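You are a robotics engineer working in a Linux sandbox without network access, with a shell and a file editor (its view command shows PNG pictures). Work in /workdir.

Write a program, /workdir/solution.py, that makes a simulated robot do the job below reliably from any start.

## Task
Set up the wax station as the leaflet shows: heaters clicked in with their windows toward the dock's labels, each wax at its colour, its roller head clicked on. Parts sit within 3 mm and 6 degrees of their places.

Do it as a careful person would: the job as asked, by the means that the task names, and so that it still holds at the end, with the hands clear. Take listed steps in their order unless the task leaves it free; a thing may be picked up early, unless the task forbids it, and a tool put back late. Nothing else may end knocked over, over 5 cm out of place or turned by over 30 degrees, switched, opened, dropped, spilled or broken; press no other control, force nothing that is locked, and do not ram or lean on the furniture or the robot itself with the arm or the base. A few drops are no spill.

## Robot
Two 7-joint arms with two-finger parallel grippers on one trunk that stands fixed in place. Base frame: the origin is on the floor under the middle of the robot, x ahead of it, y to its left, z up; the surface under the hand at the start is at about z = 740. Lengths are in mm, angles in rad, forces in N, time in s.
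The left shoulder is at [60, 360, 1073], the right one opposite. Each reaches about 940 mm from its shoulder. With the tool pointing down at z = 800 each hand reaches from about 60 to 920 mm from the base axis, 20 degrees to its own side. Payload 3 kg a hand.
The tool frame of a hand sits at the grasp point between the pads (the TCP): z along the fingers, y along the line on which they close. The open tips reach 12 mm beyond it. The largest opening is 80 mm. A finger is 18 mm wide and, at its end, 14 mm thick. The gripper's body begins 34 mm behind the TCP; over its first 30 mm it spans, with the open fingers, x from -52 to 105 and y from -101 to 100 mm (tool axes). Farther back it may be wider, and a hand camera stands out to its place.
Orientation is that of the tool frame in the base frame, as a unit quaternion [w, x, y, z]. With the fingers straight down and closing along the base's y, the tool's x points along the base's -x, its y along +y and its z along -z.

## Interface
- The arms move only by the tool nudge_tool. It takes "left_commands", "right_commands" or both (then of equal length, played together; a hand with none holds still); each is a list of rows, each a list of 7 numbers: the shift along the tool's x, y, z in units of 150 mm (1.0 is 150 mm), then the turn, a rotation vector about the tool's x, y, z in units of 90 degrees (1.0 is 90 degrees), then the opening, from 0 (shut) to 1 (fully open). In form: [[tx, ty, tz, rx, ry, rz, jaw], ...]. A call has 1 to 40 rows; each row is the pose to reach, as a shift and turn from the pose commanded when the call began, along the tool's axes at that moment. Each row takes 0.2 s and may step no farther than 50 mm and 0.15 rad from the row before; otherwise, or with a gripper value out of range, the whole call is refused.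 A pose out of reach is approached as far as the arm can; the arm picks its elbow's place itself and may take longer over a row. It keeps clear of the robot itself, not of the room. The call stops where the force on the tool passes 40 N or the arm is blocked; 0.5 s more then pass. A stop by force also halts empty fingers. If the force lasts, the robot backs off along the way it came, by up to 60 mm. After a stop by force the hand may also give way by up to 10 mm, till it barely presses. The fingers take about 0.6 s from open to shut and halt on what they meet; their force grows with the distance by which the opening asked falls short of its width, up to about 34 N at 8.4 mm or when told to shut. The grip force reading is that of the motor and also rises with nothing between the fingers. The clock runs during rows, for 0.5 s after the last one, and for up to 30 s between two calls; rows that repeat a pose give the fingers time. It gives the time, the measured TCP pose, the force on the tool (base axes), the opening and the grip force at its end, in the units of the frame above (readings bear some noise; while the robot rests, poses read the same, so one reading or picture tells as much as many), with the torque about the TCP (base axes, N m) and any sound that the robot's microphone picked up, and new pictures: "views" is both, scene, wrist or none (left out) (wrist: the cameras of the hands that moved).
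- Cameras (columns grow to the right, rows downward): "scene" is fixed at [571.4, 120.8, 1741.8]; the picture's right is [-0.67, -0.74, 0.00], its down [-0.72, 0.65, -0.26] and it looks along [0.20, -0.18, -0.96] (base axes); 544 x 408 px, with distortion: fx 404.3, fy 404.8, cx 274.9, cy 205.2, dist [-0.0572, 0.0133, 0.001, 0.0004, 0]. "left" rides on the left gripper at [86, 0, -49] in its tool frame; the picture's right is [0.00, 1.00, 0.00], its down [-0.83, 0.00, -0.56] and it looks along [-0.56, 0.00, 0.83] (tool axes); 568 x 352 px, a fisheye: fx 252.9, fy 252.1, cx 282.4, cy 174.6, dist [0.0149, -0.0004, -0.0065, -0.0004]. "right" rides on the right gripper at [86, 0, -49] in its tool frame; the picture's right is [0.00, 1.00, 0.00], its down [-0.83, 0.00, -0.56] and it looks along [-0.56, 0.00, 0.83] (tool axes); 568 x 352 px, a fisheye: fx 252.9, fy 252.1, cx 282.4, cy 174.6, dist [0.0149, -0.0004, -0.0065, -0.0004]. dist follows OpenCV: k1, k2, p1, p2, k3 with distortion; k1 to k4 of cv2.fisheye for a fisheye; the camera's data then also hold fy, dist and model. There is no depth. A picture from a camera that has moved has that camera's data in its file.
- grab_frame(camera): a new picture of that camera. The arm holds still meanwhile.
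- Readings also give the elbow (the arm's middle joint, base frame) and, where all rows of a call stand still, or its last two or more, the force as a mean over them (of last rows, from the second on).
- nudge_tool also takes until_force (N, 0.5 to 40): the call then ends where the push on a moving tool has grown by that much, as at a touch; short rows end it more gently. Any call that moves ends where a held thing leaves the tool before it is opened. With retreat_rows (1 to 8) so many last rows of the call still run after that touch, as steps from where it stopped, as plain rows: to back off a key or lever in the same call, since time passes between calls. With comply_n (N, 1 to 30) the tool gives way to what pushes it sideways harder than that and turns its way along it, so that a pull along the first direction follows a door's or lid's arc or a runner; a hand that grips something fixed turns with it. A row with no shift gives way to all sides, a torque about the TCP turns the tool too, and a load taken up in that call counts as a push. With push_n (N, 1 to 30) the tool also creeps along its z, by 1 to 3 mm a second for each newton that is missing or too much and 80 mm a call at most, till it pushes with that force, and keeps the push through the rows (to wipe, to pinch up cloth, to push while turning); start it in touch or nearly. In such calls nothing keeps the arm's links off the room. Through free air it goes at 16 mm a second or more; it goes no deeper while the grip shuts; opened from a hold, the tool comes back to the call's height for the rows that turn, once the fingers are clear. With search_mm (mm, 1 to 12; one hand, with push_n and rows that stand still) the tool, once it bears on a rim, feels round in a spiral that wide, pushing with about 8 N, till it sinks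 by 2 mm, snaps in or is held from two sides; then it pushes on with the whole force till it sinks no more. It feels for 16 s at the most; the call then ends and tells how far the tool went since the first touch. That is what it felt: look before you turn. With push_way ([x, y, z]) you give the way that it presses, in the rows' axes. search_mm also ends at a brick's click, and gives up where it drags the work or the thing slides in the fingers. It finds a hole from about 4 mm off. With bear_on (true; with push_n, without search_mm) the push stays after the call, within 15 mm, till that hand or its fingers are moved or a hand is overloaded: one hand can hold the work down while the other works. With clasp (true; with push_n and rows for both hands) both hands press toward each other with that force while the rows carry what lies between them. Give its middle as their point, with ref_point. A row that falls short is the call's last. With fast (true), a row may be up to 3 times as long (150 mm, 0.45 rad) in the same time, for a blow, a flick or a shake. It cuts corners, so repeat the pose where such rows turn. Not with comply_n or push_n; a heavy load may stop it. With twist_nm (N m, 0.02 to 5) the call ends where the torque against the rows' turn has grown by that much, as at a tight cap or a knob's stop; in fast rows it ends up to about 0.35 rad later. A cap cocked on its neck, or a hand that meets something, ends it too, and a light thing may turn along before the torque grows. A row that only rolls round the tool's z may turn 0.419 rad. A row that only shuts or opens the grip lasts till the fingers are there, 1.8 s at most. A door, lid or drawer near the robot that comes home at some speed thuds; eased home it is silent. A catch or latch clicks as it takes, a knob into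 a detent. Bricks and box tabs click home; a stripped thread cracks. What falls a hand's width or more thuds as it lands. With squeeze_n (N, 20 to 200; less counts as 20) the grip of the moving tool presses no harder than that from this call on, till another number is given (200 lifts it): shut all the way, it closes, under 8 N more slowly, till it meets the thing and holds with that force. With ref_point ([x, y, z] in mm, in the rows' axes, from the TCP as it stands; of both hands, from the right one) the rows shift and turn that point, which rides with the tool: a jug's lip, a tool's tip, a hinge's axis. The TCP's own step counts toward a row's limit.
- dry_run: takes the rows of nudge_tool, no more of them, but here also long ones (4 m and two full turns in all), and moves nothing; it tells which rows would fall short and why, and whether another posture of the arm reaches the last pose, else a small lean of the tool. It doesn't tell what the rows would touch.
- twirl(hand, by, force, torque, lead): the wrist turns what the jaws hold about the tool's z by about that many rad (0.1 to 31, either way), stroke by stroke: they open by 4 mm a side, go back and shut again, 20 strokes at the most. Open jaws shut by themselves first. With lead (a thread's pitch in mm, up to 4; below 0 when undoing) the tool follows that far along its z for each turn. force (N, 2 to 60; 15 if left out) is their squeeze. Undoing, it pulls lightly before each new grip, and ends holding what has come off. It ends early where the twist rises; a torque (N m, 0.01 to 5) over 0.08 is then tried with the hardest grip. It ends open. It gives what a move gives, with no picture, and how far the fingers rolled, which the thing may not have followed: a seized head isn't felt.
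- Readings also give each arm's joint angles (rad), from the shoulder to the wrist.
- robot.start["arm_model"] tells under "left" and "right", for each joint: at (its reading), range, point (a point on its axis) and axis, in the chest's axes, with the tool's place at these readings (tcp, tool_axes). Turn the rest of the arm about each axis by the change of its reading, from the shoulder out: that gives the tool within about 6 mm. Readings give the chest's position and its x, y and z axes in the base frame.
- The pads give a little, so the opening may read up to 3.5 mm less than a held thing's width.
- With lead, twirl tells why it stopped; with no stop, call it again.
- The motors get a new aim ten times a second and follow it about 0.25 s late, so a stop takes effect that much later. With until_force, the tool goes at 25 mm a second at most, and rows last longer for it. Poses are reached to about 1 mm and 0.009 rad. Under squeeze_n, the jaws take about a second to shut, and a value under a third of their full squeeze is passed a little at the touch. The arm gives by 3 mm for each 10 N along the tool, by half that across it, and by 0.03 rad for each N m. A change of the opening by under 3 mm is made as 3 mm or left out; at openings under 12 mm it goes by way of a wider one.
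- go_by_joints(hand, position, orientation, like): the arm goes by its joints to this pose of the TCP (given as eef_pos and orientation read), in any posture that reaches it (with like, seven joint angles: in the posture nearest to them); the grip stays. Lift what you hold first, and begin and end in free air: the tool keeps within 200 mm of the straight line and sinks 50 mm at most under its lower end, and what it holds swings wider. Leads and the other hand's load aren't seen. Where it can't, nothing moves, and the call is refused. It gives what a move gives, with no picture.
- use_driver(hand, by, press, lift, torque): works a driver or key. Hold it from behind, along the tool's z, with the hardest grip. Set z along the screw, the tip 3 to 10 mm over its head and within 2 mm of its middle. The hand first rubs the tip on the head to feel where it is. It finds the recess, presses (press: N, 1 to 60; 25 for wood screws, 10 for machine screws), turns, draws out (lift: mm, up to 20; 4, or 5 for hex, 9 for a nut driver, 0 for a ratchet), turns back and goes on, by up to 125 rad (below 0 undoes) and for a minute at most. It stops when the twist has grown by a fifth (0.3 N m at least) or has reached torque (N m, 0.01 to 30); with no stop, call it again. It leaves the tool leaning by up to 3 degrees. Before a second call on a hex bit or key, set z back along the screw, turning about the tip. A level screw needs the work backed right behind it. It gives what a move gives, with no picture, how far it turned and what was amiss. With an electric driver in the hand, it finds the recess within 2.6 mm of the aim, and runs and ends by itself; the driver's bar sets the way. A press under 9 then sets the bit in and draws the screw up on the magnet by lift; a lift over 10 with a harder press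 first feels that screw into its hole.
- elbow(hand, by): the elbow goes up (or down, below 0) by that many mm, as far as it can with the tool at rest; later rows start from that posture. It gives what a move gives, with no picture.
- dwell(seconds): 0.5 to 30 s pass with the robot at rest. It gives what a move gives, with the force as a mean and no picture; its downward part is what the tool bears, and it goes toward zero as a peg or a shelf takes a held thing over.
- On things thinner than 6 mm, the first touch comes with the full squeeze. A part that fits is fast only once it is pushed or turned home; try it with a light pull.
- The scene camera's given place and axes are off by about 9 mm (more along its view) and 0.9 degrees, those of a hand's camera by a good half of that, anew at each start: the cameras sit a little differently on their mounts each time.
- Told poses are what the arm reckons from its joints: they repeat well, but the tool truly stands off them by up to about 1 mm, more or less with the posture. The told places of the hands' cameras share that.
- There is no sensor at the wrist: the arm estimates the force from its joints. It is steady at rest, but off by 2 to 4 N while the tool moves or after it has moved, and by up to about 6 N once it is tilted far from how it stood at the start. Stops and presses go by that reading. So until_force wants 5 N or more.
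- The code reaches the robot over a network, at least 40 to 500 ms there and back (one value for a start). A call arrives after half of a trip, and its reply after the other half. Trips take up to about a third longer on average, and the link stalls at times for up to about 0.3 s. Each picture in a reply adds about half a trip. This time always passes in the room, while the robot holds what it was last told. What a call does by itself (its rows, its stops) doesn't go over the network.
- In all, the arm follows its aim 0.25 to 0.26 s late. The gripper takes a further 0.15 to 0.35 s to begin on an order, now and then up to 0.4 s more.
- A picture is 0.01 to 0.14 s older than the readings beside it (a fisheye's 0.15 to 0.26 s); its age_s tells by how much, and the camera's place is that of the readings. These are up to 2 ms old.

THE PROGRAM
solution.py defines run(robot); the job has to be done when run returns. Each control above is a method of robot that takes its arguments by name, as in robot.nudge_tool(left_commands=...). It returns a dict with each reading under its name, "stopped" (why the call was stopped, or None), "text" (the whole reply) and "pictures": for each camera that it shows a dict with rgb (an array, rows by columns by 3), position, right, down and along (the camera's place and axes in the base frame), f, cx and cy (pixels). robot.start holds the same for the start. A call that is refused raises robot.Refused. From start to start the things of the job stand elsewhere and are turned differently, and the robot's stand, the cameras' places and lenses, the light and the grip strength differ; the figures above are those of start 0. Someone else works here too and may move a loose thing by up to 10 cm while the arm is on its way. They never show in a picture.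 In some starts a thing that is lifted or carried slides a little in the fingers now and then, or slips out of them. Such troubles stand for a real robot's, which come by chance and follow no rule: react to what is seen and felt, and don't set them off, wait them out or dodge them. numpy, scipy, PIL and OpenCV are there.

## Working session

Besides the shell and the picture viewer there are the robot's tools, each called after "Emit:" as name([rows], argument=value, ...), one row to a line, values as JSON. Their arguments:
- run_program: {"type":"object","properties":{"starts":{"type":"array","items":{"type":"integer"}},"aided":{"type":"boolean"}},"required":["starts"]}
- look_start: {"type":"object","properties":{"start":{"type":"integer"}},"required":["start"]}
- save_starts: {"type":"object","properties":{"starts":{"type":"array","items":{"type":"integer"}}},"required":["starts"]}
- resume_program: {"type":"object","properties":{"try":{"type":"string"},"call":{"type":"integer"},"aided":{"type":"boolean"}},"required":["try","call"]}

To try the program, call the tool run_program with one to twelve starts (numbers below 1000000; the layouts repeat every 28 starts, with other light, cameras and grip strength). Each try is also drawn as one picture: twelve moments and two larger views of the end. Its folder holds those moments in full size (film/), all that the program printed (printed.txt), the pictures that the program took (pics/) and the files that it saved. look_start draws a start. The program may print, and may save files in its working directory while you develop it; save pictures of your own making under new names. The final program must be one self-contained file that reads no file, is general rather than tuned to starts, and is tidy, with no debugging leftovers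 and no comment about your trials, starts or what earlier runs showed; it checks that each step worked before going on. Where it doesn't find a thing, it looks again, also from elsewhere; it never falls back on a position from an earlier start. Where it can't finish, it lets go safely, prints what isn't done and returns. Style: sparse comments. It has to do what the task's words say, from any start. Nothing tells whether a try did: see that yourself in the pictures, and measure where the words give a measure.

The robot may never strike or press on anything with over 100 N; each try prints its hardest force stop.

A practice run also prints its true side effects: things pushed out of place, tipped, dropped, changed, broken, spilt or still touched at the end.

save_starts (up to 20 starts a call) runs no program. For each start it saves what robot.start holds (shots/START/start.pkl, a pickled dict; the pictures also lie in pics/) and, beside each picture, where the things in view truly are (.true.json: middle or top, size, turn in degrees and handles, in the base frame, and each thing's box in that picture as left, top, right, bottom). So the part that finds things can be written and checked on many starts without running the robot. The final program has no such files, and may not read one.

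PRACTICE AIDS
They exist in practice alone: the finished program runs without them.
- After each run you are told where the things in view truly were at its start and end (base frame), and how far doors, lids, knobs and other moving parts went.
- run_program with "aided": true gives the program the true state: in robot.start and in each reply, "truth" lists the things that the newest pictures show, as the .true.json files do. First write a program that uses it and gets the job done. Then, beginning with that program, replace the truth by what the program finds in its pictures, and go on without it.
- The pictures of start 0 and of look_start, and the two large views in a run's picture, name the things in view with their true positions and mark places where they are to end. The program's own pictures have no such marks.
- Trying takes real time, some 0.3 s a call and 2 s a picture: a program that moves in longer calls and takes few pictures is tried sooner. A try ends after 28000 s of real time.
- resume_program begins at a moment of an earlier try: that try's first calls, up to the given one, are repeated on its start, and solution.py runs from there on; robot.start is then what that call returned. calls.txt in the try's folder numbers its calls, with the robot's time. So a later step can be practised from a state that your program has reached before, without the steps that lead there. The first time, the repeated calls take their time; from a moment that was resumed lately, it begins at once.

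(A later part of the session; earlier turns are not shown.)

Emit:
run_program(starts=[434,435,436,437,438,439,440,441,442,443])

```text
start 434: the program ran to its end; ended at 821 s after 450 calls; force stops 0; side effects: none; picture: runs/039_start434/film.png
truly, at the start (base frame, mm): wax heater dock middle [855.0, 20.0, 766.0], turned -90.0 degrees; honey wax cartridge middle [772.0, -276.0, 806.0], turned -24.0 degrees; clear roller cover middle [735.0, 130.0, 772.0], turned -86.0 degrees; rose wax cartridge middle [855.0, -242.0, 806.0], turned -86.0 degrees; clear roller cover middle [735.0, 30.0, 772.0], turned -93.0 degrees; aloe wax cartridge middle [692.0, -296.0, 806.0], turned 139.0 degrees; clear roller cover middle [735.0, -70.0, 772.0], turned -83.0 degrees; after wax oil bottle middle [670.0, -140.0, 804.0], turned -90.0 degrees; roll-on heater middle [675.0, 275.0, 798.0], turned -82.0 degrees; yellow roller head middle [655.0, 60.0, 762.0], turned -85.0 degrees; roll-on heater middle [765.0, 263.0, 798.0], turned -95.0 degrees; pink roller head middle [655.0, -30.0, 762.0], turned -98.0 degrees; roll-on heater middle [855.0, 275.0, 798.0], turned -87.0 degrees; green roller head middle [655.0, 150.0, 762.0], turned -90.0 degrees; wax station board middle [770.0, 20.0, 744.0], turned -90.0 degrees
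truly, at the end (base frame, mm): wax heater dock middle [855.0, 20.0, 766.0], turned -90.0 degrees; honey wax cartridge middle [860.0, 125.0, 832.0], turned 90.0 degrees; clear roller cover middle [860.0, 51.0, 890.0], turned -90.0 degrees; rose wax cartridge middle [860.0, 50.0, 832.0], turned -90.0 degrees; clear roller cover middle [861.0, 125.0, 890.0], turned -90.0 degrees; aloe wax cartridge middle [860.0, -25.0, 832.0], turned -90.0 degrees; clear roller cover middle [860.0, -25.0, 890.0], turned -90.0 degrees; after wax oil bottle middle [860.0, -95.0, 822.0], turned 90.0 degrees; roll-on heater middle [860.0, -25.0, 816.0], turned -90.0 degrees; yellow roller head middle [860.0, 125.0, 896.0], turned -90.0 degrees; roll-on heater middle [860.0, 125.0, 816.0], turned -90.0 degrees; pink roller head middle [860.0, 51.0, 896.0], turned -90.0 degrees; roll-on heater middle [860.0, 50.0, 816.0], turned -90.0 degrees; green roller head middle [860.0, -25.0, 896.0], turned -89.0 degrees; scrap tray middle [885.0, -375.0, 752.0], turned -90.0 degrees

start 435: the program ran to its end; ended at 1076 s after 495 calls; force stops 0; side effects: none; picture: runs/039_start435/film.png
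truly, at the start (base frame, mm): wax heater dock middle [847.0, 29.0, 766.0], turned -90.0 degrees; honey wax cartridge middle [705.0, -384.0, 752.0], turned -36.0 degrees; clear roller cover middle [727.0, 139.0, 772.0], turned -86.0 degrees; rose wax cartridge middle [848.0, -233.0, 806.0], turned -86.0 degrees; clear roller cover middle [739.0, 43.0, 772.0], turned 9.0 degrees; aloe wax cartridge middle [614.0, -365.0, 752.0], turned 163.0 degrees; clear roller cover middle [728.0, -22.0, 772.0], turned -141.0 degrees; after wax oil bottle middle [663.0, -131.0, 804.0], turned -90.0 degrees; roll-on heater middle [667.0, 284.0, 798.0], turned -82.0 degrees; yellow roller head middle [647.0, 69.0, 762.0], turned -85.0 degrees; roll-on heater middle [757.0, 272.0, 798.0], turned -95.0 degrees; pink roller head middle [647.0, -21.0, 762.0], turned -98.0 degrees; roll-on heater middle [847.0, 284.0, 798.0], turned -87.0 degrees; green roller head middle [647.0, 159.0, 762.0], turned -90.0 degrees; wax station board middle [762.0, 29.0, 744.0], turned -90.0 degrees
truly, at the end (base frame, mm): wax heater dock middle [847.0, 29.0, 766.0], turned -90.0 degrees; honey wax cartridge middle [852.0, 133.0, 832.0], turned 89.0 degrees; clear roller cover middle [852.0, 133.0, 890.0], turned -90.0 degrees; rose wax cartridge middle [852.0, 59.0, 832.0], turned -90.0 degrees; clear roller cover middle [851.0, -16.0, 890.0], turned 90.0 degrees; aloe wax cartridge middle [852.0, -16.0, 832.0], turned -90.0 degrees; clear roller cover middle [852.0, 59.0, 890.0], turned -91.0 degrees; after wax oil bottle middle [852.0, -86.0, 822.0], turned -90.0 degrees; roll-on heater middle [853.0, -16.0, 816.0], turned -90.0 degrees; yellow roller head middle [852.0, 133.0, 896.0], turned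 -91.0 degrees; roll-on heater middle [852.0, 134.0, 816.0], turned -91.0 degrees; pink roller head middle [852.0, 59.0, 896.0], turned -90.0 degrees; roll-on heater middle [852.0, 59.0, 816.0], turned -90.0 degrees; green roller head middle [852.0, -16.0, 896.0], turned -90.0 degrees; scrap tray middle [885.0, -375.0, 752.0], turned -90.0 degrees

start 436: the program ran to its end; ended at 771 s after 450 calls; force stops 0; side effects: none; picture: runs/039_start436/film.png
truly, at the start (base frame, mm): wax heater dock middle [855.0, 20.0, 766.0], turned -90.0 degrees; honey wax cartridge middle [765.0, -267.0, 806.0], turned -87.0 degrees; clear roller cover middle [735.0, 130.0, 772.0], turned -86.0 degrees; rose wax cartridge middle [855.0, -242.0, 806.0], turned -86.0 degrees; clear roller cover middle [735.0, 30.0, 772.0], turned -93.0 degrees; aloe wax cartridge middle [696.0, -233.0, 806.0], turned 115.0 degrees; clear roller cover middle [735.0, -70.0, 772.0], turned -83.0 degrees; after wax oil bottle middle [670.0, -140.0, 804.0], turned -90.0 degrees; roll-on heater middle [675.0, 275.0, 798.0], turned -82.0 degrees; yellow roller head middle [655.0, 60.0, 762.0], turned -85.0 degrees; roll-on heater middle [765.0, 263.0, 798.0], turned -95.0 degrees; pink roller head middle [655.0, -30.0, 762.0], turned -98.0 degrees; roll-on heater middle [855.0, 275.0, 798.0], turned -87.0 degrees; green roller head middle [655.0, 150.0, 762.0], turned -90.0 degrees; wax station board middle [770.0, 20.0, 744.0], turned -90.0 degrees
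truly, at the end (base frame, mm): wax heater dock middle [855.0, 20.0, 766.0], turned -90.0 degrees; honey wax cartridge middle [860.0, 125.0, 832.0], turned -90.0 degrees; clear roller cover middle [860.0, 50.0, 890.0], turned -90.0 degrees; rose wax cartridge middle [860.0, 50.0, 832.0], turned -90.0 degrees; clear roller cover middle [860.0, 126.0, 890.0], turned -91.0 degrees; aloe wax cartridge middle [860.0, -25.0, 832.0], turned 90.0 degrees; clear roller cover middle [859.0, -24.0, 890.0], turned -90.0 degrees; after wax oil bottle middle [860.0, -95.0, 822.0], turned 90.0 degrees; roll-on heater middle [860.0, -25.0, 816.0], turned -90.0 degrees; yellow roller head middle [860.0, 125.0, 896.0], turned -91.0 degrees; roll-on heater middle [860.0, 125.0, 816.0], turned -90.0 degrees; pink roller head middle [860.0, 50.0, 896.0], turned -91.0 degrees; roll-on heater middle [860.0, 50.0, 816.0], turned -90.0 degrees; green roller head middle [860.0, -25.0, 896.0], turned -90.0 degrees; scrap tray middle [885.0, -375.0, 752.0], turned -90.0 degrees

start 437: the program ran to its end; ended at 921 s after 499 calls; force stops 0; side effects: none; picture: runs/039_start437/film.png
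truly, at the start (base frame, mm): wax heater dock middle [855.0, 19.0, 766.0], turned -89.0 degrees; honey wax cartridge middle [769.0, -232.0, 806.0], turned -95.0 degrees; clear roller cover middle [733.0, 128.0, 772.0], turned -85.0 degrees; rose wax cartridge middle [859.0, -242.0, 806.0], turned -85.0 degrees; clear roller cover middle [722.0, 32.0, 772.0], turned -162.0 degrees; aloe wax cartridge middle [690.0, -292.0, 806.0], turned 177.0 degrees; clear roller cover middle [732.0, -51.0, 772.0], turned 180.0 degrees; after wax oil bottle middle [673.0, -143.0, 804.0], turned -89.0 degrees; roll-on heater middle [671.0, 272.0, 798.0], turned -81.0 degrees; yellow roller head middle [654.0, 56.0, 762.0], turned -84.0 degrees; roll-on heater middle [761.0, 261.0, 798.0], turned -94.0 degrees; pink roller head middle [656.0, -34.0, 762.0], turned -97.0 degrees; roll-on heater middle [851.0, 274.0, 798.0], turned -86.0 degrees; green roller head middle [653.0, 146.0, 762.0], turned -89.0 degrees; wax station board middle [770.0, 18.0, 744.0], turned -89.0 degrees
truly, at the end (base frame, mm): wax heater dock middle [855.0, 20.0, 766.0], turned -89.0 degrees; honey wax cartridge middle [858.0, 124.0, 832.0], turned -89.0 degrees; clear roller cover middle [858.0, 125.0, 890.0], turned -89.0 degrees; rose wax cartridge middle [859.0, 49.0, 832.0], turned -90.0 degrees; clear roller cover middle [860.0, -24.0, 890.0], turned -89.0 degrees; aloe wax cartridge middle [860.0, -25.0, 832.0], turned -89.0 degrees; clear roller cover middle [860.0, 50.0, 890.0], turned -90.0 degrees; after wax oil bottle middle [862.0, -95.0, 822.0], turned 91.0 degrees; roll-on heater middle [861.0, -25.0, 816.0], turned -89.0 degrees; yellow roller head middle [858.0, 124.0, 896.0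], turned -89.0 degrees; roll-on heater middle [858.0, 125.0, 816.0], turned -89.0 degrees; pink roller head middle [859.0, 49.0, 896.0], turned -90.0 degrees; roll-on heater middle [860.0, 50.0, 816.0], turned -89.0 degrees; green roller head middle [860.0, -25.0, 896.0], turned -89.0 degrees; scrap tray middle [885.0, -375.0, 752.0], turned -90.0 degrees

start 438: the program ran to its end; ended at 799 s after 454 calls; force stops 0; side effects: none; picture: runs/039_start438/film.png
truly, at the start (base frame, mm): wax heater dock middle [850.0, 32.0, 766.0], turned -89.0 degrees; honey wax cartridge middle [731.0, -235.0, 806.0], turned 109.0 degrees; clear roller cover middle [727.0, 139.0, 772.0], turned -85.0 degrees; rose wax cartridge middle [857.0, -230.0, 806.0], turned -85.0 degrees; clear roller cover middle [730.0, 39.0, 772.0], turned -92.0 degrees; aloe wax cartridge middle [789.0, -269.0, 806.0], turned -103.0 degrees; clear roller cover middle [733.0, -61.0, 772.0], turned -82.0 degrees; after wax oil bottle middle [669.0, -133.0, 804.0], turned -89.0 degrees; roll-on heater middle [664.0, 282.0, 798.0], turned -81.0 degrees; yellow roller head middle [649.0, 67.0, 762.0], turned -84.0 degrees; roll-on heater middle [754.0, 273.0, 798.0], turned -94.0 degrees; pink roller head middle [652.0, -23.0, 762.0], turned -97.0 degrees; roll-on heater middle [844.0, 287.0, 798.0], turned -86.0 degrees; green roller head middle [647.0, 157.0, 762.0], turned -89.0 degrees; wax station board middle [765.0, 30.0, 744.0], turned -89.0 degrees
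truly, at the end (base frame, mm): wax heater dock middle [850.0, 32.0, 766.0], turned -89.0 degrees; honey wax cartridge middle [852.0, 137.0, 832.0], turned 92.0 degrees; clear roller cover middle [854.0, 63.0, 890.0], turned -88.0 degrees; rose wax cartridge middle [854.0, 62.0, 832.0], turned -88.0 degrees; clear roller cover middle [853.0, 137.0, 890.0], turned -88.0 degrees; aloe wax cartridge middle [856.0, -12.0, 832.0], turned -88.0 degrees; clear roller cover middle [856.0, -12.0, 890.0], turned -88.0 degrees; after wax oil bottle middle [858.0, -82.0, 822.0], turned 92.0 degrees; roll-on heater middle [856.0, -13.0, 816.0], turned -89.0 degrees; yellow roller head middle [852.0, 137.0, 896.0], turned -88.0 degrees; roll-on heater middle [853.0, 137.0, 816.0], turned -88.0 degrees; pink roller head middle [854.0, 62.0, 896.0], turned -88.0 degrees; roll-on heater middle [855.0, 62.0, 816.0], turned -88.0 degrees; green roller head middle [856.0, -12.0, 896.0], turned -88.0 degrees; scrap tray middle [885.0, -375.0, 752.0], turned -90.0 degrees

start 439: the program ran to its end; ended at 778 s after 467 calls; force stops 0; side effects: none; picture: runs/039_start439/film.png
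truly, at the start (base frame, mm): wax heater dock middle [855.0, 20.0, 766.0], turned -90.0 degrees; honey wax cartridge middle [737.0, -238.0, 806.0], turned -110.0 degrees; clear roller cover middle [735.0, 130.0, 772.0], turned -86.0 degrees; rose wax cartridge middle [855.0, -242.0, 806.0], turned -86.0 degrees; clear roller cover middle [735.0, 30.0, 772.0], turned -93.0 degrees; aloe wax cartridge middle [675.0, -230.0, 806.0], turned -81.0 degrees; clear roller cover middle [735.0, -70.0, 772.0], turned -83.0 degrees; after wax oil bottle middle [670.0, -140.0, 804.0], turned -90.0 degrees; roll-on heater middle [675.0, 275.0, 798.0], turned -82.0 degrees; yellow roller head middle [655.0, 60.0, 762.0], turned -85.0 degrees; roll-on heater middle [765.0, 263.0, 798.0], turned -95.0 degrees; pink roller head middle [655.0, -30.0, 762.0], turned -98.0 degrees; roll-on heater middle [855.0, 275.0, 798.0], turned -87.0 degrees; green roller head middle [655.0, 150.0, 762.0], turned -90.0 degrees; wax station board middle [770.0, 20.0, 744.0], turned -90.0 degrees
truly, at the end (base frame, mm): wax heater dock middle [855.0, 20.0, 766.0], turned -90.0 degrees; honey wax cartridge middle [860.0, 125.0, 832.0], turned -90.0 degrees; clear roller cover middle [860.0, 50.0, 890.0], turned -90.0 degrees; rose wax cartridge middle [860.0, 50.0, 832.0], turned -90.0 degrees; clear roller cover middle [860.0, 125.0, 890.0], turned -90.0 degrees; aloe wax cartridge middle [860.0, -25.0, 832.0], turned -90.0 degrees; clear roller cover middle [859.0, -25.0, 890.0], turned -90.0 degrees; after wax oil bottle middle [860.0, -95.0, 822.0], turned 90.0 degrees; roll-on heater middle [860.0, -25.0, 816.0], turned -90.0 degrees; yellow roller head middle [860.0, 125.0, 896.0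], turned -90.0 degrees; roll-on heater middle [860.0, 125.0, 816.0], turned -90.0 degrees; pink roller head middle [860.0, 49.0, 896.0], turned -90.0 degrees; roll-on heater middle [860.0, 50.0, 816.0], turned -89.0 degrees; green roller head middle [860.0, -25.0, 896.0], turned -89.0 degrees; scrap tray middle [885.0, -375.0, 752.0], turned -90.0 degrees

start 440: the program ran to its end; ended at 833 s after 491 calls; force stops 0; side effects: none; picture: runs/039_start440/film.png
truly, at the start (base frame, mm): wax heater dock middle [855.0, 20.0, 766.0], turned -90.0 degrees; honey wax cartridge middle [766.0, -300.0, 806.0], turned -164.0 degrees; clear roller cover middle [735.0, 130.0, 772.0], turned -86.0 degrees; rose wax cartridge middle [855.0, -242.0, 806.0], turned -86.0 degrees; clear roller cover middle [765.0, 25.0, 772.0], turned -70.0 degrees; aloe wax cartridge middle [771.0, -247.0, 806.0], turned -17.0 degrees; clear roller cover middle [735.0, -70.0, 772.0], turned -83.0 degrees; after wax oil bottle middle [670.0, -140.0, 804.0], turned -90.0 degrees; roll-on heater middle [675.0, 275.0, 798.0], turned -82.0 degrees; yellow roller head middle [655.0, 60.0, 762.0], turned -85.0 degrees; roll-on heater middle [765.0, 263.0, 798.0], turned -95.0 degrees; pink roller head middle [655.0, -30.0, 762.0], turned -98.0 degrees; roll-on heater middle [855.0, 275.0, 798.0], turned -87.0 degrees; green roller head middle [655.0, 150.0, 762.0], turned -90.0 degrees; wax station board middle [770.0, 20.0, 744.0], turned -90.0 degrees; scrap tray middle [885.0, -375.0, 752.0], turned -90.0 degrees
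truly, at the end (base frame, mm): wax heater dock middle [855.0, 20.0, 766.0], turned -90.0 degrees; honey wax cartridge middle [860.0, 124.0, 832.0], turned 90.0 degrees; clear roller cover middle [860.0, 125.0, 890.0], turned -90.0 degrees; rose wax cartridge middle [860.0, 50.0, 832.0], turned -91.0 degrees; clear roller cover middle [859.0, 51.0, 890.0], turned -91.0 degrees; aloe wax cartridge middle [860.0, -25.0, 832.0], turned -90.0 degrees; clear roller cover middle [860.0, -25.0, 890.0], turned -90.0 degrees; after wax oil bottle middle [860.0, -95.0, 822.0], turned -90.0 degrees; roll-on heater middle [860.0, -25.0, 816.0], turned -90.0 degrees; yellow roller head middle [860.0, 124.0, 896.0], turned -90.0 degrees; roll-on heater middle [860.0, 125.0, 816.0], turned -90.0 degrees; pink roller head middle [860.0, 50.0, 896.0], turned -91.0 degrees; roll-on heater middle [860.0, 50.0, 816.0], turned -91.0 degrees; green roller head middle [860.0, -25.0, 896.0], turned -90.0 degrees; scrap tray middle [885.0, -375.0, 752.0], turned -90.0 degrees

start 441: the program ran to its end; ended at 805 s after 486 calls; force stops 0; side effects: none; picture: runs/039_start441/film.png
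truly, at the start (base frame, mm): wax heater dock middle [855.0, 20.0, 766.0], turned -90.0 degrees; honey wax cartridge middle [632.0, -379.0, 752.0], turned -50.0 degrees; clear roller cover middle [735.0, 130.0, 772.0], turned -86.0 degrees; rose wax cartridge middle [855.0, -242.0, 806.0], turned -86.0 degrees; clear roller cover middle [764.0, 33.0, 772.0], turned 105.0 degrees; aloe wax cartridge middle [675.0, -230.0, 806.0], turned -81.0 degrees; clear roller cover middle [735.0, -70.0, 772.0], turned -83.0 degrees; after wax oil bottle middle [670.0, -140.0, 804.0], turned -90.0 degrees; roll-on heater middle [675.0, 275.0, 798.0], turned -82.0 degrees; yellow roller head middle [655.0, 60.0, 762.0], turned -85.0 degrees; roll-on heater middle [765.0, 263.0, 798.0], turned -95.0 degrees; pink roller head middle [655.0, -30.0, 762.0], turned -98.0 degrees; roll-on heater middle [855.0, 275.0, 798.0], turned -87.0 degrees; green roller head middle [655.0, 150.0, 762.0], turned -90.0 degrees; scrap tray middle [885.0, -375.0, 752.0], turned -90.0 degrees
truly, at the end (base frame, mm): wax heater dock middle [855.0, 20.0, 766.0], turned -90.0 degrees; honey wax cartridge middle [860.0, 125.0, 832.0], turned 90.0 degrees; clear roller cover middle [861.0, 125.0, 890.0], turned -90.0 degrees; rose wax cartridge middle [860.0, 50.0, 832.0], turned -91.0 degrees; clear roller cover middle [860.0, 51.0, 890.0], turned 89.0 degrees; aloe wax cartridge middle [860.0, -25.0, 832.0], turned -90.0 degrees; clear roller cover middle [859.0, -26.0, 890.0], turned -90.0 degrees; after wax oil bottle middle [860.0, -95.0, 822.0], turned 90.0 degrees; roll-on heater middle [860.0, -25.0, 816.0], turned -91.0 degrees; yellow roller head middle [860.0, 125.0, 896.0], turned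 -91.0 degrees; roll-on heater middle [860.0, 125.0, 816.0], turned -90.0 degrees; pink roller head middle [860.0, 50.0, 896.0], turned -90.0 degrees; roll-on heater middle [860.0, 50.0, 816.0], turned -91.0 degrees; green roller head middle [860.0, -25.0, 896.0], turned -90.0 degrees; scrap tray middle [885.0, -375.0, 752.0], turned -90.0 degrees

start 442: the program ran to its end; ended at 929 s after 489 calls; force stops 0; side effects: none; picture: runs/039_start442/film.png
truly, at the start (base frame, mm): wax heater dock middle [849.0, -18.0, 766.0], turned -89.0 degrees; honey wax cartridge middle [769.0, -338.0, 806.0], turned 51.0 degrees; clear roller cover middle [728.0, 90.0, 772.0], turned -85.0 degrees; rose wax cartridge middle [853.0, -280.0, 806.0], turned -85.0 degrees; clear roller cover middle [723.0, -1.0, 772.0], turned 156.0 degrees; aloe wax cartridge middle [703.0, -343.0, 806.0], turned 118.0 degrees; clear roller cover middle [757.0, -120.0, 772.0], turned -88.0 degrees; after wax oil bottle middle [667.0, -181.0, 804.0], turned -89.0 degrees; roll-on heater middle [666.0, 234.0, 798.0], turned -81.0 degrees; yellow roller head middle [649.0, 19.0, 762.0], turned -84.0 degrees; roll-on heater middle [756.0, 224.0, 798.0], turned -94.0 degrees; pink roller head middle [650.0, -71.0, 762.0], turned -97.0 degrees; roll-on heater middle [846.0, 237.0, 798.0], turned -86.0 degrees; green roller head middle [648.0, 109.0, 762.0], turned -89.0 degrees; wax station board middle [764.0, -19.0, 744.0], turned -89.0 degrees
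truly, at the end (base frame, mm): wax heater dock middle [850.0, -18.0, 766.0], turned -89.0 degrees; honey wax cartridge middle [853.0, 87.0, 832.0], turned -88.0 degrees; clear roller cover middle [853.0, 88.0, 890.0], turned -88.0 degrees; rose wax cartridge middle [854.0, 12.0, 832.0], turned -89.0 degrees; clear roller cover middle [854.0, 13.0, 890.0], turned 90.0 degrees; aloe wax cartridge middle [855.0, -63.0, 832.0], turned -89.0 degrees; clear roller cover middle [854.0, -63.0, 890.0], turned -90.0 degrees; after wax oil bottle middle [856.0, -133.0, 822.0], turned 91.0 degrees; roll-on heater middle [855.0, -63.0, 816.0], turned -89.0 degrees; yellow roller head middle [853.0, 87.0, 896.0], turned -88.0 degrees; roll-on heater middle [853.0, 87.0, 816.0], turned -88.0 degrees; pink roller head middle [854.0, 12.0, 896.0], turned -89.0 degrees; roll-on heater middle [854.0, 12.0, 816.0], turned -89.0 degrees; green roller head middle [855.0, -63.0, 896.0], turned -89.0 degrees; scrap tray middle [885.0, -425.0, 752.0], turned -90.0 degrees

start 443: the program ran to its end; ended at 1114 s after 628 calls; force stops 0; side effects: none; picture: runs/039_start443/film.png
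truly, at the start (base frame, mm): wax heater dock middle [855.0, 20.0, 766.0], turned -90.0 degrees; honey wax cartridge middle [731.0, -275.0, 806.0], turned 75.0 degrees; clear roller cover middle [735.0, 130.0, 772.0], turned -86.0 degrees; rose wax cartridge middle [855.0, -242.0, 806.0], turned -86.0 degrees; clear roller cover middle [734.0, 4.0, 772.0], turned -160.0 degrees; aloe wax cartridge middle [675.0, -230.0, 806.0], turned -81.0 degrees; clear roller cover middle [735.0, -70.0, 772.0], turned -83.0 degrees; after wax oil bottle middle [670.0, -140.0, 804.0], turned -90.0 degrees; roll-on heater middle [675.0, 275.0, 798.0], turned -82.0 degrees; yellow roller head middle [655.0, 60.0, 762.0], turned -85.0 degrees; roll-on heater middle [765.0, 263.0, 798.0], turned -95.0 degrees; pink roller head middle [655.0, -30.0, 762.0], turned -98.0 degrees; roll-on heater middle [855.0, 275.0, 798.0], turned -87.0 degrees; green roller head middle [655.0, 150.0, 762.0], turned -90.0 degrees; wax station board middle [770.0, 20.0, 744.0], turned -90.0 degrees
truly, at the end (base frame, mm): wax heater dock middle [855.0, 20.0, 766.0], turned -90.0 degrees; honey wax cartridge middle [860.0, 125.0, 832.0], turned 90.0 degrees; clear roller cover middle [860.0, 125.0, 890.0], turned -90.0 degrees; rose wax cartridge middle [860.0, 50.0, 832.0], turned -90.0 degrees; clear roller cover middle [860.0, 51.0, 890.0], turned 89.0 degrees; aloe wax cartridge middle [861.0, -25.0, 832.0], turned -89.0 degrees; clear roller cover middle [861.0, -24.0, 890.0], turned -89.0 degrees; after wax oil bottle middle [861.0, -95.0, 822.0], turned 90.0 degrees; roll-on heater middle [860.0, -25.0, 816.0], turned -89.0 degrees; yellow roller head middle [860.0, 125.0, 896.0], turned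 -90.0 degrees; roll-on heater middle [860.0, 125.0, 816.0], turned -90.0 degrees; pink roller head middle [860.0, 51.0, 896.0], turned -90.0 degrees; roll-on heater middle [860.0, 50.0, 816.0], turned -90.0 degrees; green roller head middle [861.0, -25.0, 896.0], turned -90.0 degrees; scrap tray middle [885.0, -375.0, 752.0], turned -90.0 degrees
```

```bash
cd /workdir; cp -r dev/src dev/src_039; for s in 434 435 436 437 438 439 440 441 442 443; do echo "## $s $(cat runs/039_start$s/printed.txt | head -3 | cut -c1-100)"; dev/ev 039_start$s 130 | grep -v "^plan" | head -24; done
```

```text
## 434 
## 435 
===== wax yellow
!! the honey wax isn't where it was
search honey wax 0.69 at [718 -483 753] yaw -1 tilt 91
## 436 
## 437 
===== head yellow
!! the yellow head slipped out at [789 114 888]
search yellow head 0.73 at [784 110 761] yaw 92 tilt 0
## 438 
## 439 
## 440 
===== head pink
search pink head 0.68 at [656 -31 762] yaw 81 tilt 0
## 441 
===== wax yellow
!! things aren't where they were
search green head 0.71 at [654 150 762 ] yaw 90 tilt 0
## 442 
===== heater pink
!! the heater slipped out at [837 188 868]
search heater 0.86 at [839 195 798 ] yaw 93 tilt 0
===== head pink
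!! the pink head slipped out at [677 -57 855]
search pink head 0.79 at [652 -68 761] yaw 83 tilt 0
===== cover green
!! the cover isn't where it was
search cover 0.68 at [753 -43 772 ] yaw 92 tilt 0
## 443 
===== head yellow
!! the yellow head isn't where it was
search yellow head 0.77 at [628 44 762] yaw 88 tilt 0
===== cover pink
!! the cover isn't where it was
search cover 0.60 at [733 4 772] yaw -160 tilt 0
!! the cover wasn't gripped
search cover 0.63 at [734 4 772] yaw 20 tilt 0
===== cover green
!! the cover didn't go in
!! in putting back
search cover 0.49 at [731 13 772] yaw 90 tilt 0
```

```bash
cd /workdir; dev/lg 039_start443 175 | awk '/===== cover pink/{on=1} /===== bottle/{on=0} on' | grep -v '^    [lr] ' | grep -v "oriented" | head -70; dev/lg 039_start443 175 | grep -B6 "wasn't gripped"
```

```text
===== cover pink
 CHECKPOINT 402
plan cover left c2.5 az -69 t 45v L598 -> az 20 t 45v L564 h44 to [729.8 85.4 748.2] up skew 0
 before grip cover 0.00 shown 0.00 moved [0. 0. 0.] at [733.6 5.4 772.2] yaw 21 tilt 0
 before grip cover 0.15 shown 1.00 moved [0.1 0.6 0. ] at [733.8 6. 772.2] yaw 21 tilt 0
 doubt oil bottle 0.25 0.26
SETBACK the cover isn't where it was
 CHECKPOINT 410
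 confirm cover 0.63 at [734.3 -69.2 772.2] yaw 97 tilt 0
search cover 0.60 at [733.2 4.3 772.2] yaw -160 tilt 0
plan cover left c2.7 az -70 t 45v L600 -> az 20 t 45v L564 h44 to [729.8 85.4 748.2] up skew 0
plan cover left c2.7 az -70 t 35v L609 -> az 20 t 35v L573 h45 to [729.8 85.4 748.2] up skew 0
 before grip cover 0.76 shown 0.83 moved [1.1 -0.2 0. ] at [734.4 4.1 772.2] yaw 20 tilt 0
 before grip cover 0.37 shown 1.00 moved [0.8 -1.7 0. ] at [735.1 2.4 772.2] yaw 11 tilt 0
SETBACK the cover wasn't gripped
 CHECKPOINT 432
 confirm cover 0.64 at [734.6 -69. 772.2] yaw 97 tilt 0
search cover 0.63 at [734.1 4.6 772.2] yaw 20 tilt 0
plan cover left c2.6 az -70 t 45v L601 -> az 20 t 45v L564 h44 to [729.8 85.4 748.2] up skew 0
plan cover left c3.0 az -70 t 35v L610 -> az 20 t 35v L573 h45 to [729.8 85.4 748.2] up skew 0
plan cover left c3.5 az 20 t 5v L666 -> az -50 t 5v L624 h47 to [729.8 85.4 748.2] up skew 0
 before grip cover 0.56 shown 1.00 moved [0.4 -0. 0. ] at [734.5 4.5 772.2] yaw 19 tilt 0
 before grip cover 0.75 shown 1.00 moved [-0.5 -0.1 0. ] at [734. 4.5 772.2] yaw 20 tilt 0
 in hand cover 0.52 0.57 change [-0.2 -0.3 0.5] [-0.2 0. 0.1] at [729.9 86.2 793.4] yaw -50 tilt 0
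 clings? 0.20 rests 0.84
 CHECKPOINT 460
plan cover left c0.0 az 40 t 40^ L600 -> az -0 t 40^ L665 h47 SEAT
 before grip cover 0.63 shown 1.00 moved [-0.9 0.4 0. ] at [729. 85.8 772.2] yaw -52 tilt 0
 before grip cover 0.79 shown 1.00 moved [1. -1.3 0. ] at [730. 84.5 772.2] yaw -50 tilt 0
 in hand cover 0.96 0.96 change [0.3 -0.4 1.3] [0. -0.1 -0. ] at [814.1 50. 943. ] yaw -90 tilt 0
 seat seen 0.75 [-0.1 0. 0. ] [-0. -0. 0.]
 lowered: left 1.2 
 released: left 1.2 False 
 in seat cover 0.0 0.81 0.50 [-0.7 0.7 0.3]
===== cover green
 CHECKPOINT 479
plan cover right c0.4 az 7 t 5v L634 -> az 0 t 5v L666 h47 to [729.9 10.4 748.2] up skew 0
 before grip cover 0.62 shown 1.00 moved [0.5 -1.1 0. ] at [735.2 -70.2 772.2] yaw 97 tilt 0
 doubt oil bottle 0.08 0.23
 before grip cover 0.58 shown 1.00 moved [0.5 -0.1 0. ] at [735.7 -70.2 772.2] yaw 97 tilt 0
 doubt oil bottle -0.04 0.58
 in hand cover 0.67 0.70 change [-0.1 -4.3 -2.3] [-0. 0.1 0.1] at [733.2 10.8 790. ] yaw 90 tilt 0
 clings? 0.43 rests 0.69
 CHECKPOINT 498
plan cover right c0.0 az 0 t 40^ L600 -> az -0 t 40^ L676 h47 SEAT
 before grip cover 0.46 shown 1.00 moved [-4.4 2.3 0. ] at [725.5 12.7 772.2] yaw -90 tilt 0
 before grip cover 0.81 shown 1.00 moved [-0.7 -2.8 0. ] at [724.8 9.9 772.2] yaw -90 tilt 0
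 in hand cover 0.52 0.85 SLID change [0.1 -2.1 -7.8] [0.7 0. 0.2] at [813.9 -24.4 933.8] yaw -90 tilt 1
 seat seen 0.90 [1.2 1.2 0. ] [-0. -0. 0.6]
 lowered: left -7.4 
 in hand cover 0.57 0.77 SLID change [0.1 -1.7 -0.5] [-1.9 0. 0.1] at [828.3 -25.1 941.4] yaw -89 tilt 2
 seat seen 0.67 [0.2 -1.5 -0. ] [-0. -0. 0.1]
 lowered: left 4.4 
 lowered: left 5.2 
 lowered: left -8.1 
 lowered: left -8.1 
 lowered: left -8.0 
 lowered: left 4.3 
 lowered: left -7.6 
SETBACK the cover didn't go in
 in hand cover 0.81 0.86 change [0.2 -0.6 -0.5] [-0. -0. 0.] at [731.4 10.3 793.6] yaw -90 tilt 0
SETBACK in putting back
 CHECKPOINT 565
search cover 0.49 at [731.1 13.1 772.2] yaw 90 tilt 0
plan cover right c0.0 az -0 t 40^ L602 -> az 1 t 40^ L675 h47 SEAT
plan cover right c0.5 az -0 t 45^ L598 -> az 1 t 45^ L668 h47 SEAT
plan cover right c2.1 az -0 t 35^ L608 -> az 1 t 35^ L683 h47 SEAT
plan cover left c3.0 az -0 t 45^ L585 -> az 1 t 45^ L692 h47 SEAT
 before grip cover 0.50 shown 1.00 moved [1.5 -3.4 0. ] at [732.6 9.8 772.2] yaw -91 tilt 0
 before grip cover 0.84 shown 1.00 moved [-1.2 1.7 0. ] at [731.4 11.5 772.2] yaw -90 tilt 0
    l 5 {'until_force': 12} jaw 68 -> [733.9 9.2 823.9] off [1.3 0.3 0.7] 0.4 F [2.7 3.5 1.1] op 67.6 q [-0.2 1. 0.7 1.6 -0.2 0.3 -0.8] 760.9 
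    l 1 {} jaw 68 -> [732.9 8.7 823.2] off [0.3 -0.2 0. ] 0.4 F [3.2 2.9 2.2] op 67.6 q [-0.2 1. 0.7 1.6 -0.2 0.3 -0.9] 761.8 
 before grip cover 0.37 shown 1.00 moved [0.8 -1.7 0. ] at [735.1 2.4 772.2] yaw 11 tilt 0
    l 2 {} jaw 68 -> [733.8 7.6 822.8] off [-0.4 0.2 -0.4] 0.3 F [1.6 3.1 1.1] op 67.6 q [-0.2 1.1 0.8 1.5 -0.3 0.4 -1. ] 763.2 
    l 6 {'until_force': 8} jaw 68 -> [734.7 7.4 794.2] off [0.5 -0. 0.6] 0.1 F [2.2 3.2 1.7] op 67.6 q [-0.2 1.2 0.8 1.5 -0.3 0.4 -1. ] 765.1 
    l 3 {'squeeze_n': 20} jaw 0 -> [734.3 7.2 794.4] off [-0.4 -0.2 0.2] 0.2 F [2.1 3.7 1. ] op 58.9 q [-0.2 1.2 0.8 1.5 -0.3 0.4 -1. ] 767.0 
SETBACK the cover wasn't gripped
```

```bash
cd /workdir; grep -n "CHECKPOINT 498" runs/039_start443/fine.txt; awk '/CHECKPOINT 498/{on=1} /CHECKPOINT 565/{on=0} on' runs/039_start443/fine.txt | sed "s/'push_way': \[[^]]*\]//; s/stopped in row \([0-9]*\) ([a-z]* hand): /STOP\1 /; s/the force on the tool changed by as much.*/force/; s/\[ */[/g; s/  */ /g; s/ q \[[^]]*\]//" | cut -c1-150 | sed -n '8,34p;60,90p'
```

```text
681:  CHECKPOINT 498
 [shot 96 call 504]
 before grip cover 0.81 shown 1.00 moved [-0.7 -2.8 0. ] at [724.8 9.9 772.2] yaw -90 tilt 0
 r 1 {} jaw 68 -> [725.3 10.4 823.1] off [0.5 0.5 -0.1] 0.4 F [1.8 -0.5 -0.1] op 67.5 911.3 
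 r 6 {'until_force': 8} jaw 68 -> [724.6 9.4 795.3] off [-0.2 -0.5 0.1] 0.2 F [0.8 -0.4 0.6] op 67.5 913.1 
 r 3 {'squeeze_n': 20} jaw 0 -> [724.5 9.4 795.1] off [-0.1 0. -0.2] 0.0 F [0.8 0.2 0.6] op 55.8 915.0 
 r 4 {} jaw 0 -> [724.5 9.3 819.8] off [0. -0.1 -0.3] 0.0 F [1.3 0.6 -1.4] op 55.8 916.5 
 r 13 {} jaw 0 -> [813.8 -24.1 999.1] off [-0.5 0.2 0.9] 0.2 F [1.1 -0.4 -0.4] op 55.8 919.8 
 r 2 {'until_force': 12} jaw 0 -> [814.1 -24.2 964.3] off [-0.2 0.1 -0.5] 0.1 F [0.6 -0.1 -1.4] op 55.8 921.9 
 [shot 97 call 511]
 in hand cover 0.52 0.85 SLID change [0.1 -2.1 -7.8] [0.7 0. 0.2] at [813.9 -24.4 933.8] yaw -90 tilt 1
 seat seen 0.90 [1.2 1.2 0. ] [-0. -0. 0.6]
 r 4 {} jaw 0 -> [863. -25.6 971.9] off [-0.1 -0.1 -0.7] 0.3 F [-0.5 0.2 -0.8] op 55.8 923.7 
 r 1 {} jaw 0 -> [864. -25.9 969.6] off [0.9 -0.4 1. ] 0.5 F [1.3 -0.5 -0.6] op 55.8 924.6 
 r 1 {} jaw 0 -> [862.6 -24.9 967.9] off [-0.5 0.6 -0.7] 0.2 F [1.1 -0.8 -0.9] op 55.8 925.5 
 r 1 {} jaw 0 -> [863.1 -25.6 968.8] off [-0. -0.1 0.2] 0.6 F [0.1 -1.6 0.3] op 55.8 926.3 
 r 1 {} jaw 0 -> [863.4 -25.7 968.9] off [0.3 -0.2 0.3] 0.2 F [0.3 -0.7 0.6] op 55.8 927.2 
 r 12 {'until_force': 8} jaw 0 -> [862.4 -24.7 913.6] off [-0.7 0.8 0.6] 0.3 F [-1.8 -1.8 1.8] op 55.8 930.3 
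 lowered: left -7.4 
 r 3 {} jaw 0 -> [863. -25.9 971.3] off [0.6 -1.2 -1.3] 0.3 F [0.8 -0.1 -0.3] op 55.8 931.6 
 r 4 {} jaw 0 -> [829.9 -26.2 998.2] off [-0.2 -0.4 0. ] 0.2 F [1.9 -0.1 -1. ] op 55.8 933.0 
 r 2 {'until_force': 12} jaw 0 -> [829.9 -24.3 972.4] off [-0.2 1.5 -0.2] 0.2 F [1.2 0.2 -1.1] op 55.8 934.8 
 [shot 98 call 521]
 in hand cover 0.57 0.77 SLID change [0.1 -1.7 -0.5] [-1.9 0. 0.1] at [828.3 -25.1 941.4] yaw -89 tilt 2
 seat seen 0.67 [0.2 -1.5 -0. ] [-0. -0. 0.1]
 r 3 {} jaw 0 -> [861.2 -26.3 974.1] off [-0.3 -0.7 0.9] 0.4 F [2. 0.8 -1.2] op 55.8 936.4 
 r 1 {} jaw 0 -> [861.9 -24.9 968.8] off [0.4 0.7 -0.4] 0.4 F [2.3 -0.4 -0.7] op 55.8 937.3 
 r 1 {} jaw 0 -> [861.4 -26.4 969.1] off [-0.1 -0.8 -0.1] 0.3 F [0.9 -0.8 -1.1] op 55.8 938.2 
 r 12 {'until_force': 8} jaw 0 -> [860.9 -24.4 913.6] off [-0.6 -0.1 0. ] 0.4 F [1.1 0.2 0.9] op 55.8 976.0 
 lowered: left -8.0 
 r 3 {} jaw 0 -> [861. -23.9 973.1] off [0.1 0.5 -0.1] 0.2 F [1.5 -0.8 -0.9] op 55.8 977.3 
 r 1 {} jaw 0 -> [864.4 -26.2 970.1] off [0.1 -0.6 0.9] 0.4 F [0.4 0.4 -0.9] op 55.8 978.2 
 r 1 {} jaw 0 -> [863.7 -25.2 968.9] off [-0.6 0.4 -0.3] 0.2 F [0.9 0.1 -1. ] op 55.8 979.0 
 r 12 {'until_force': 8} jaw 0 -> [864.3 -25.4 925.9] off [0. 0.2 12.3] 0.2 F [1.4 0.1 -0.9] op 55.8 982.0 STOP12 force
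 lowered: left 4.3 
 r 8 {'push_n': 12, , 'comply_n': 3} jaw 0 -> [863.5 -24.6 913.9] off [-0.8 0.8 -12. ] 0.6 F [-0.9 -0.6 10.8] op 55.8 984.3 
 r 8 {'push_n': 3, , 'comply_n': 3} jaw 0 -> [863.5 -24.6 913.9] off [0. 0. 0.] 0.4 F [1.5 1.4 3.1] op 55.8 986.6 
 r 3 {} jaw 0 -> [863.7 -25.3 970.4] off [0.2 -0.7 -2.8] 0.5 F [1.3 -1.4 -1.5] op 55.8 987.9 
 r 1 {} jaw 0 -> [858.9 -25.9 968.9] off [0.2 -0.2 -0.3] 0.4 F [2.7 0.5 -0.7] op 55.8 988.7 
 r 12 {'until_force': 8} jaw 0 -> [859.5 -25.2 914. ] off [0.8 0.5 0.4] 0.3 F [4.1 0.3 -1. ] op 55.8 991.9 
 lowered: left -7.6 
 r 3 {} jaw 0 -> [858.8 -25.8 973. ] off [-0.7 -0.6 -0.2] 0.4 F [1.9 0.1 -1.2] op 55.8 993.2 
SETBACK the cover didn't go in
 r 15 {} jaw 0 -> [732.9 11.8 835.3] off [0.4 1.2 -0.4] 0.4 F [1.2 -1.7 -0.9] op 55.8 996.9 
 r 1 {'until_force': 12} jaw 0 -> [732.8 11. 825.3] off [0.3 0.4 0.7] 0.5 F [0.7 -0.6 -1.9] op 55.8 998.0 
 [shot 99 call 559]
 in hand cover 0.81 0.86 change [0.2 -0.6 -0.5] [-0. -0. 0.] at [731.4 10.3 793.6] yaw -90 tilt 0
 r 1 {} jaw 0 -> [733.1 10. 824.9] off [0. -0.7 -0.2] 0.3 F [2.3 0.6 -0.1] op 55.8 999.2 
 r 6 {'until_force': 6} jaw 0 -> [732.5 10.9 795.7] off [-0.6 0.2 -0.4] 0.2 F [1. 0.9 -1.7] op 55.8 1001.2 
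SETBACK in putting back
 r 10 {'until_force': 6} jaw 0 -> [732.7 10.7 794.4] off [0.2 -0.2 46.2] 0.2 F [0.5 -0.5 -0.5] op 55.8 1002.4 STOP3 force
 r 3 {} jaw 68 -> [732.8 10.6 794.3] off [0.1 -0.1 -0.1] 0.1 F [0.6 -0.5 -0.5] op 67.8 1003.9 
 r 3 {} jaw 68 -> [733.1 11.2 834.1] off [0.3 0.6 -0.2] 0.1 F [0.8 -1. -1.2] op 67.8 1005.1 
```

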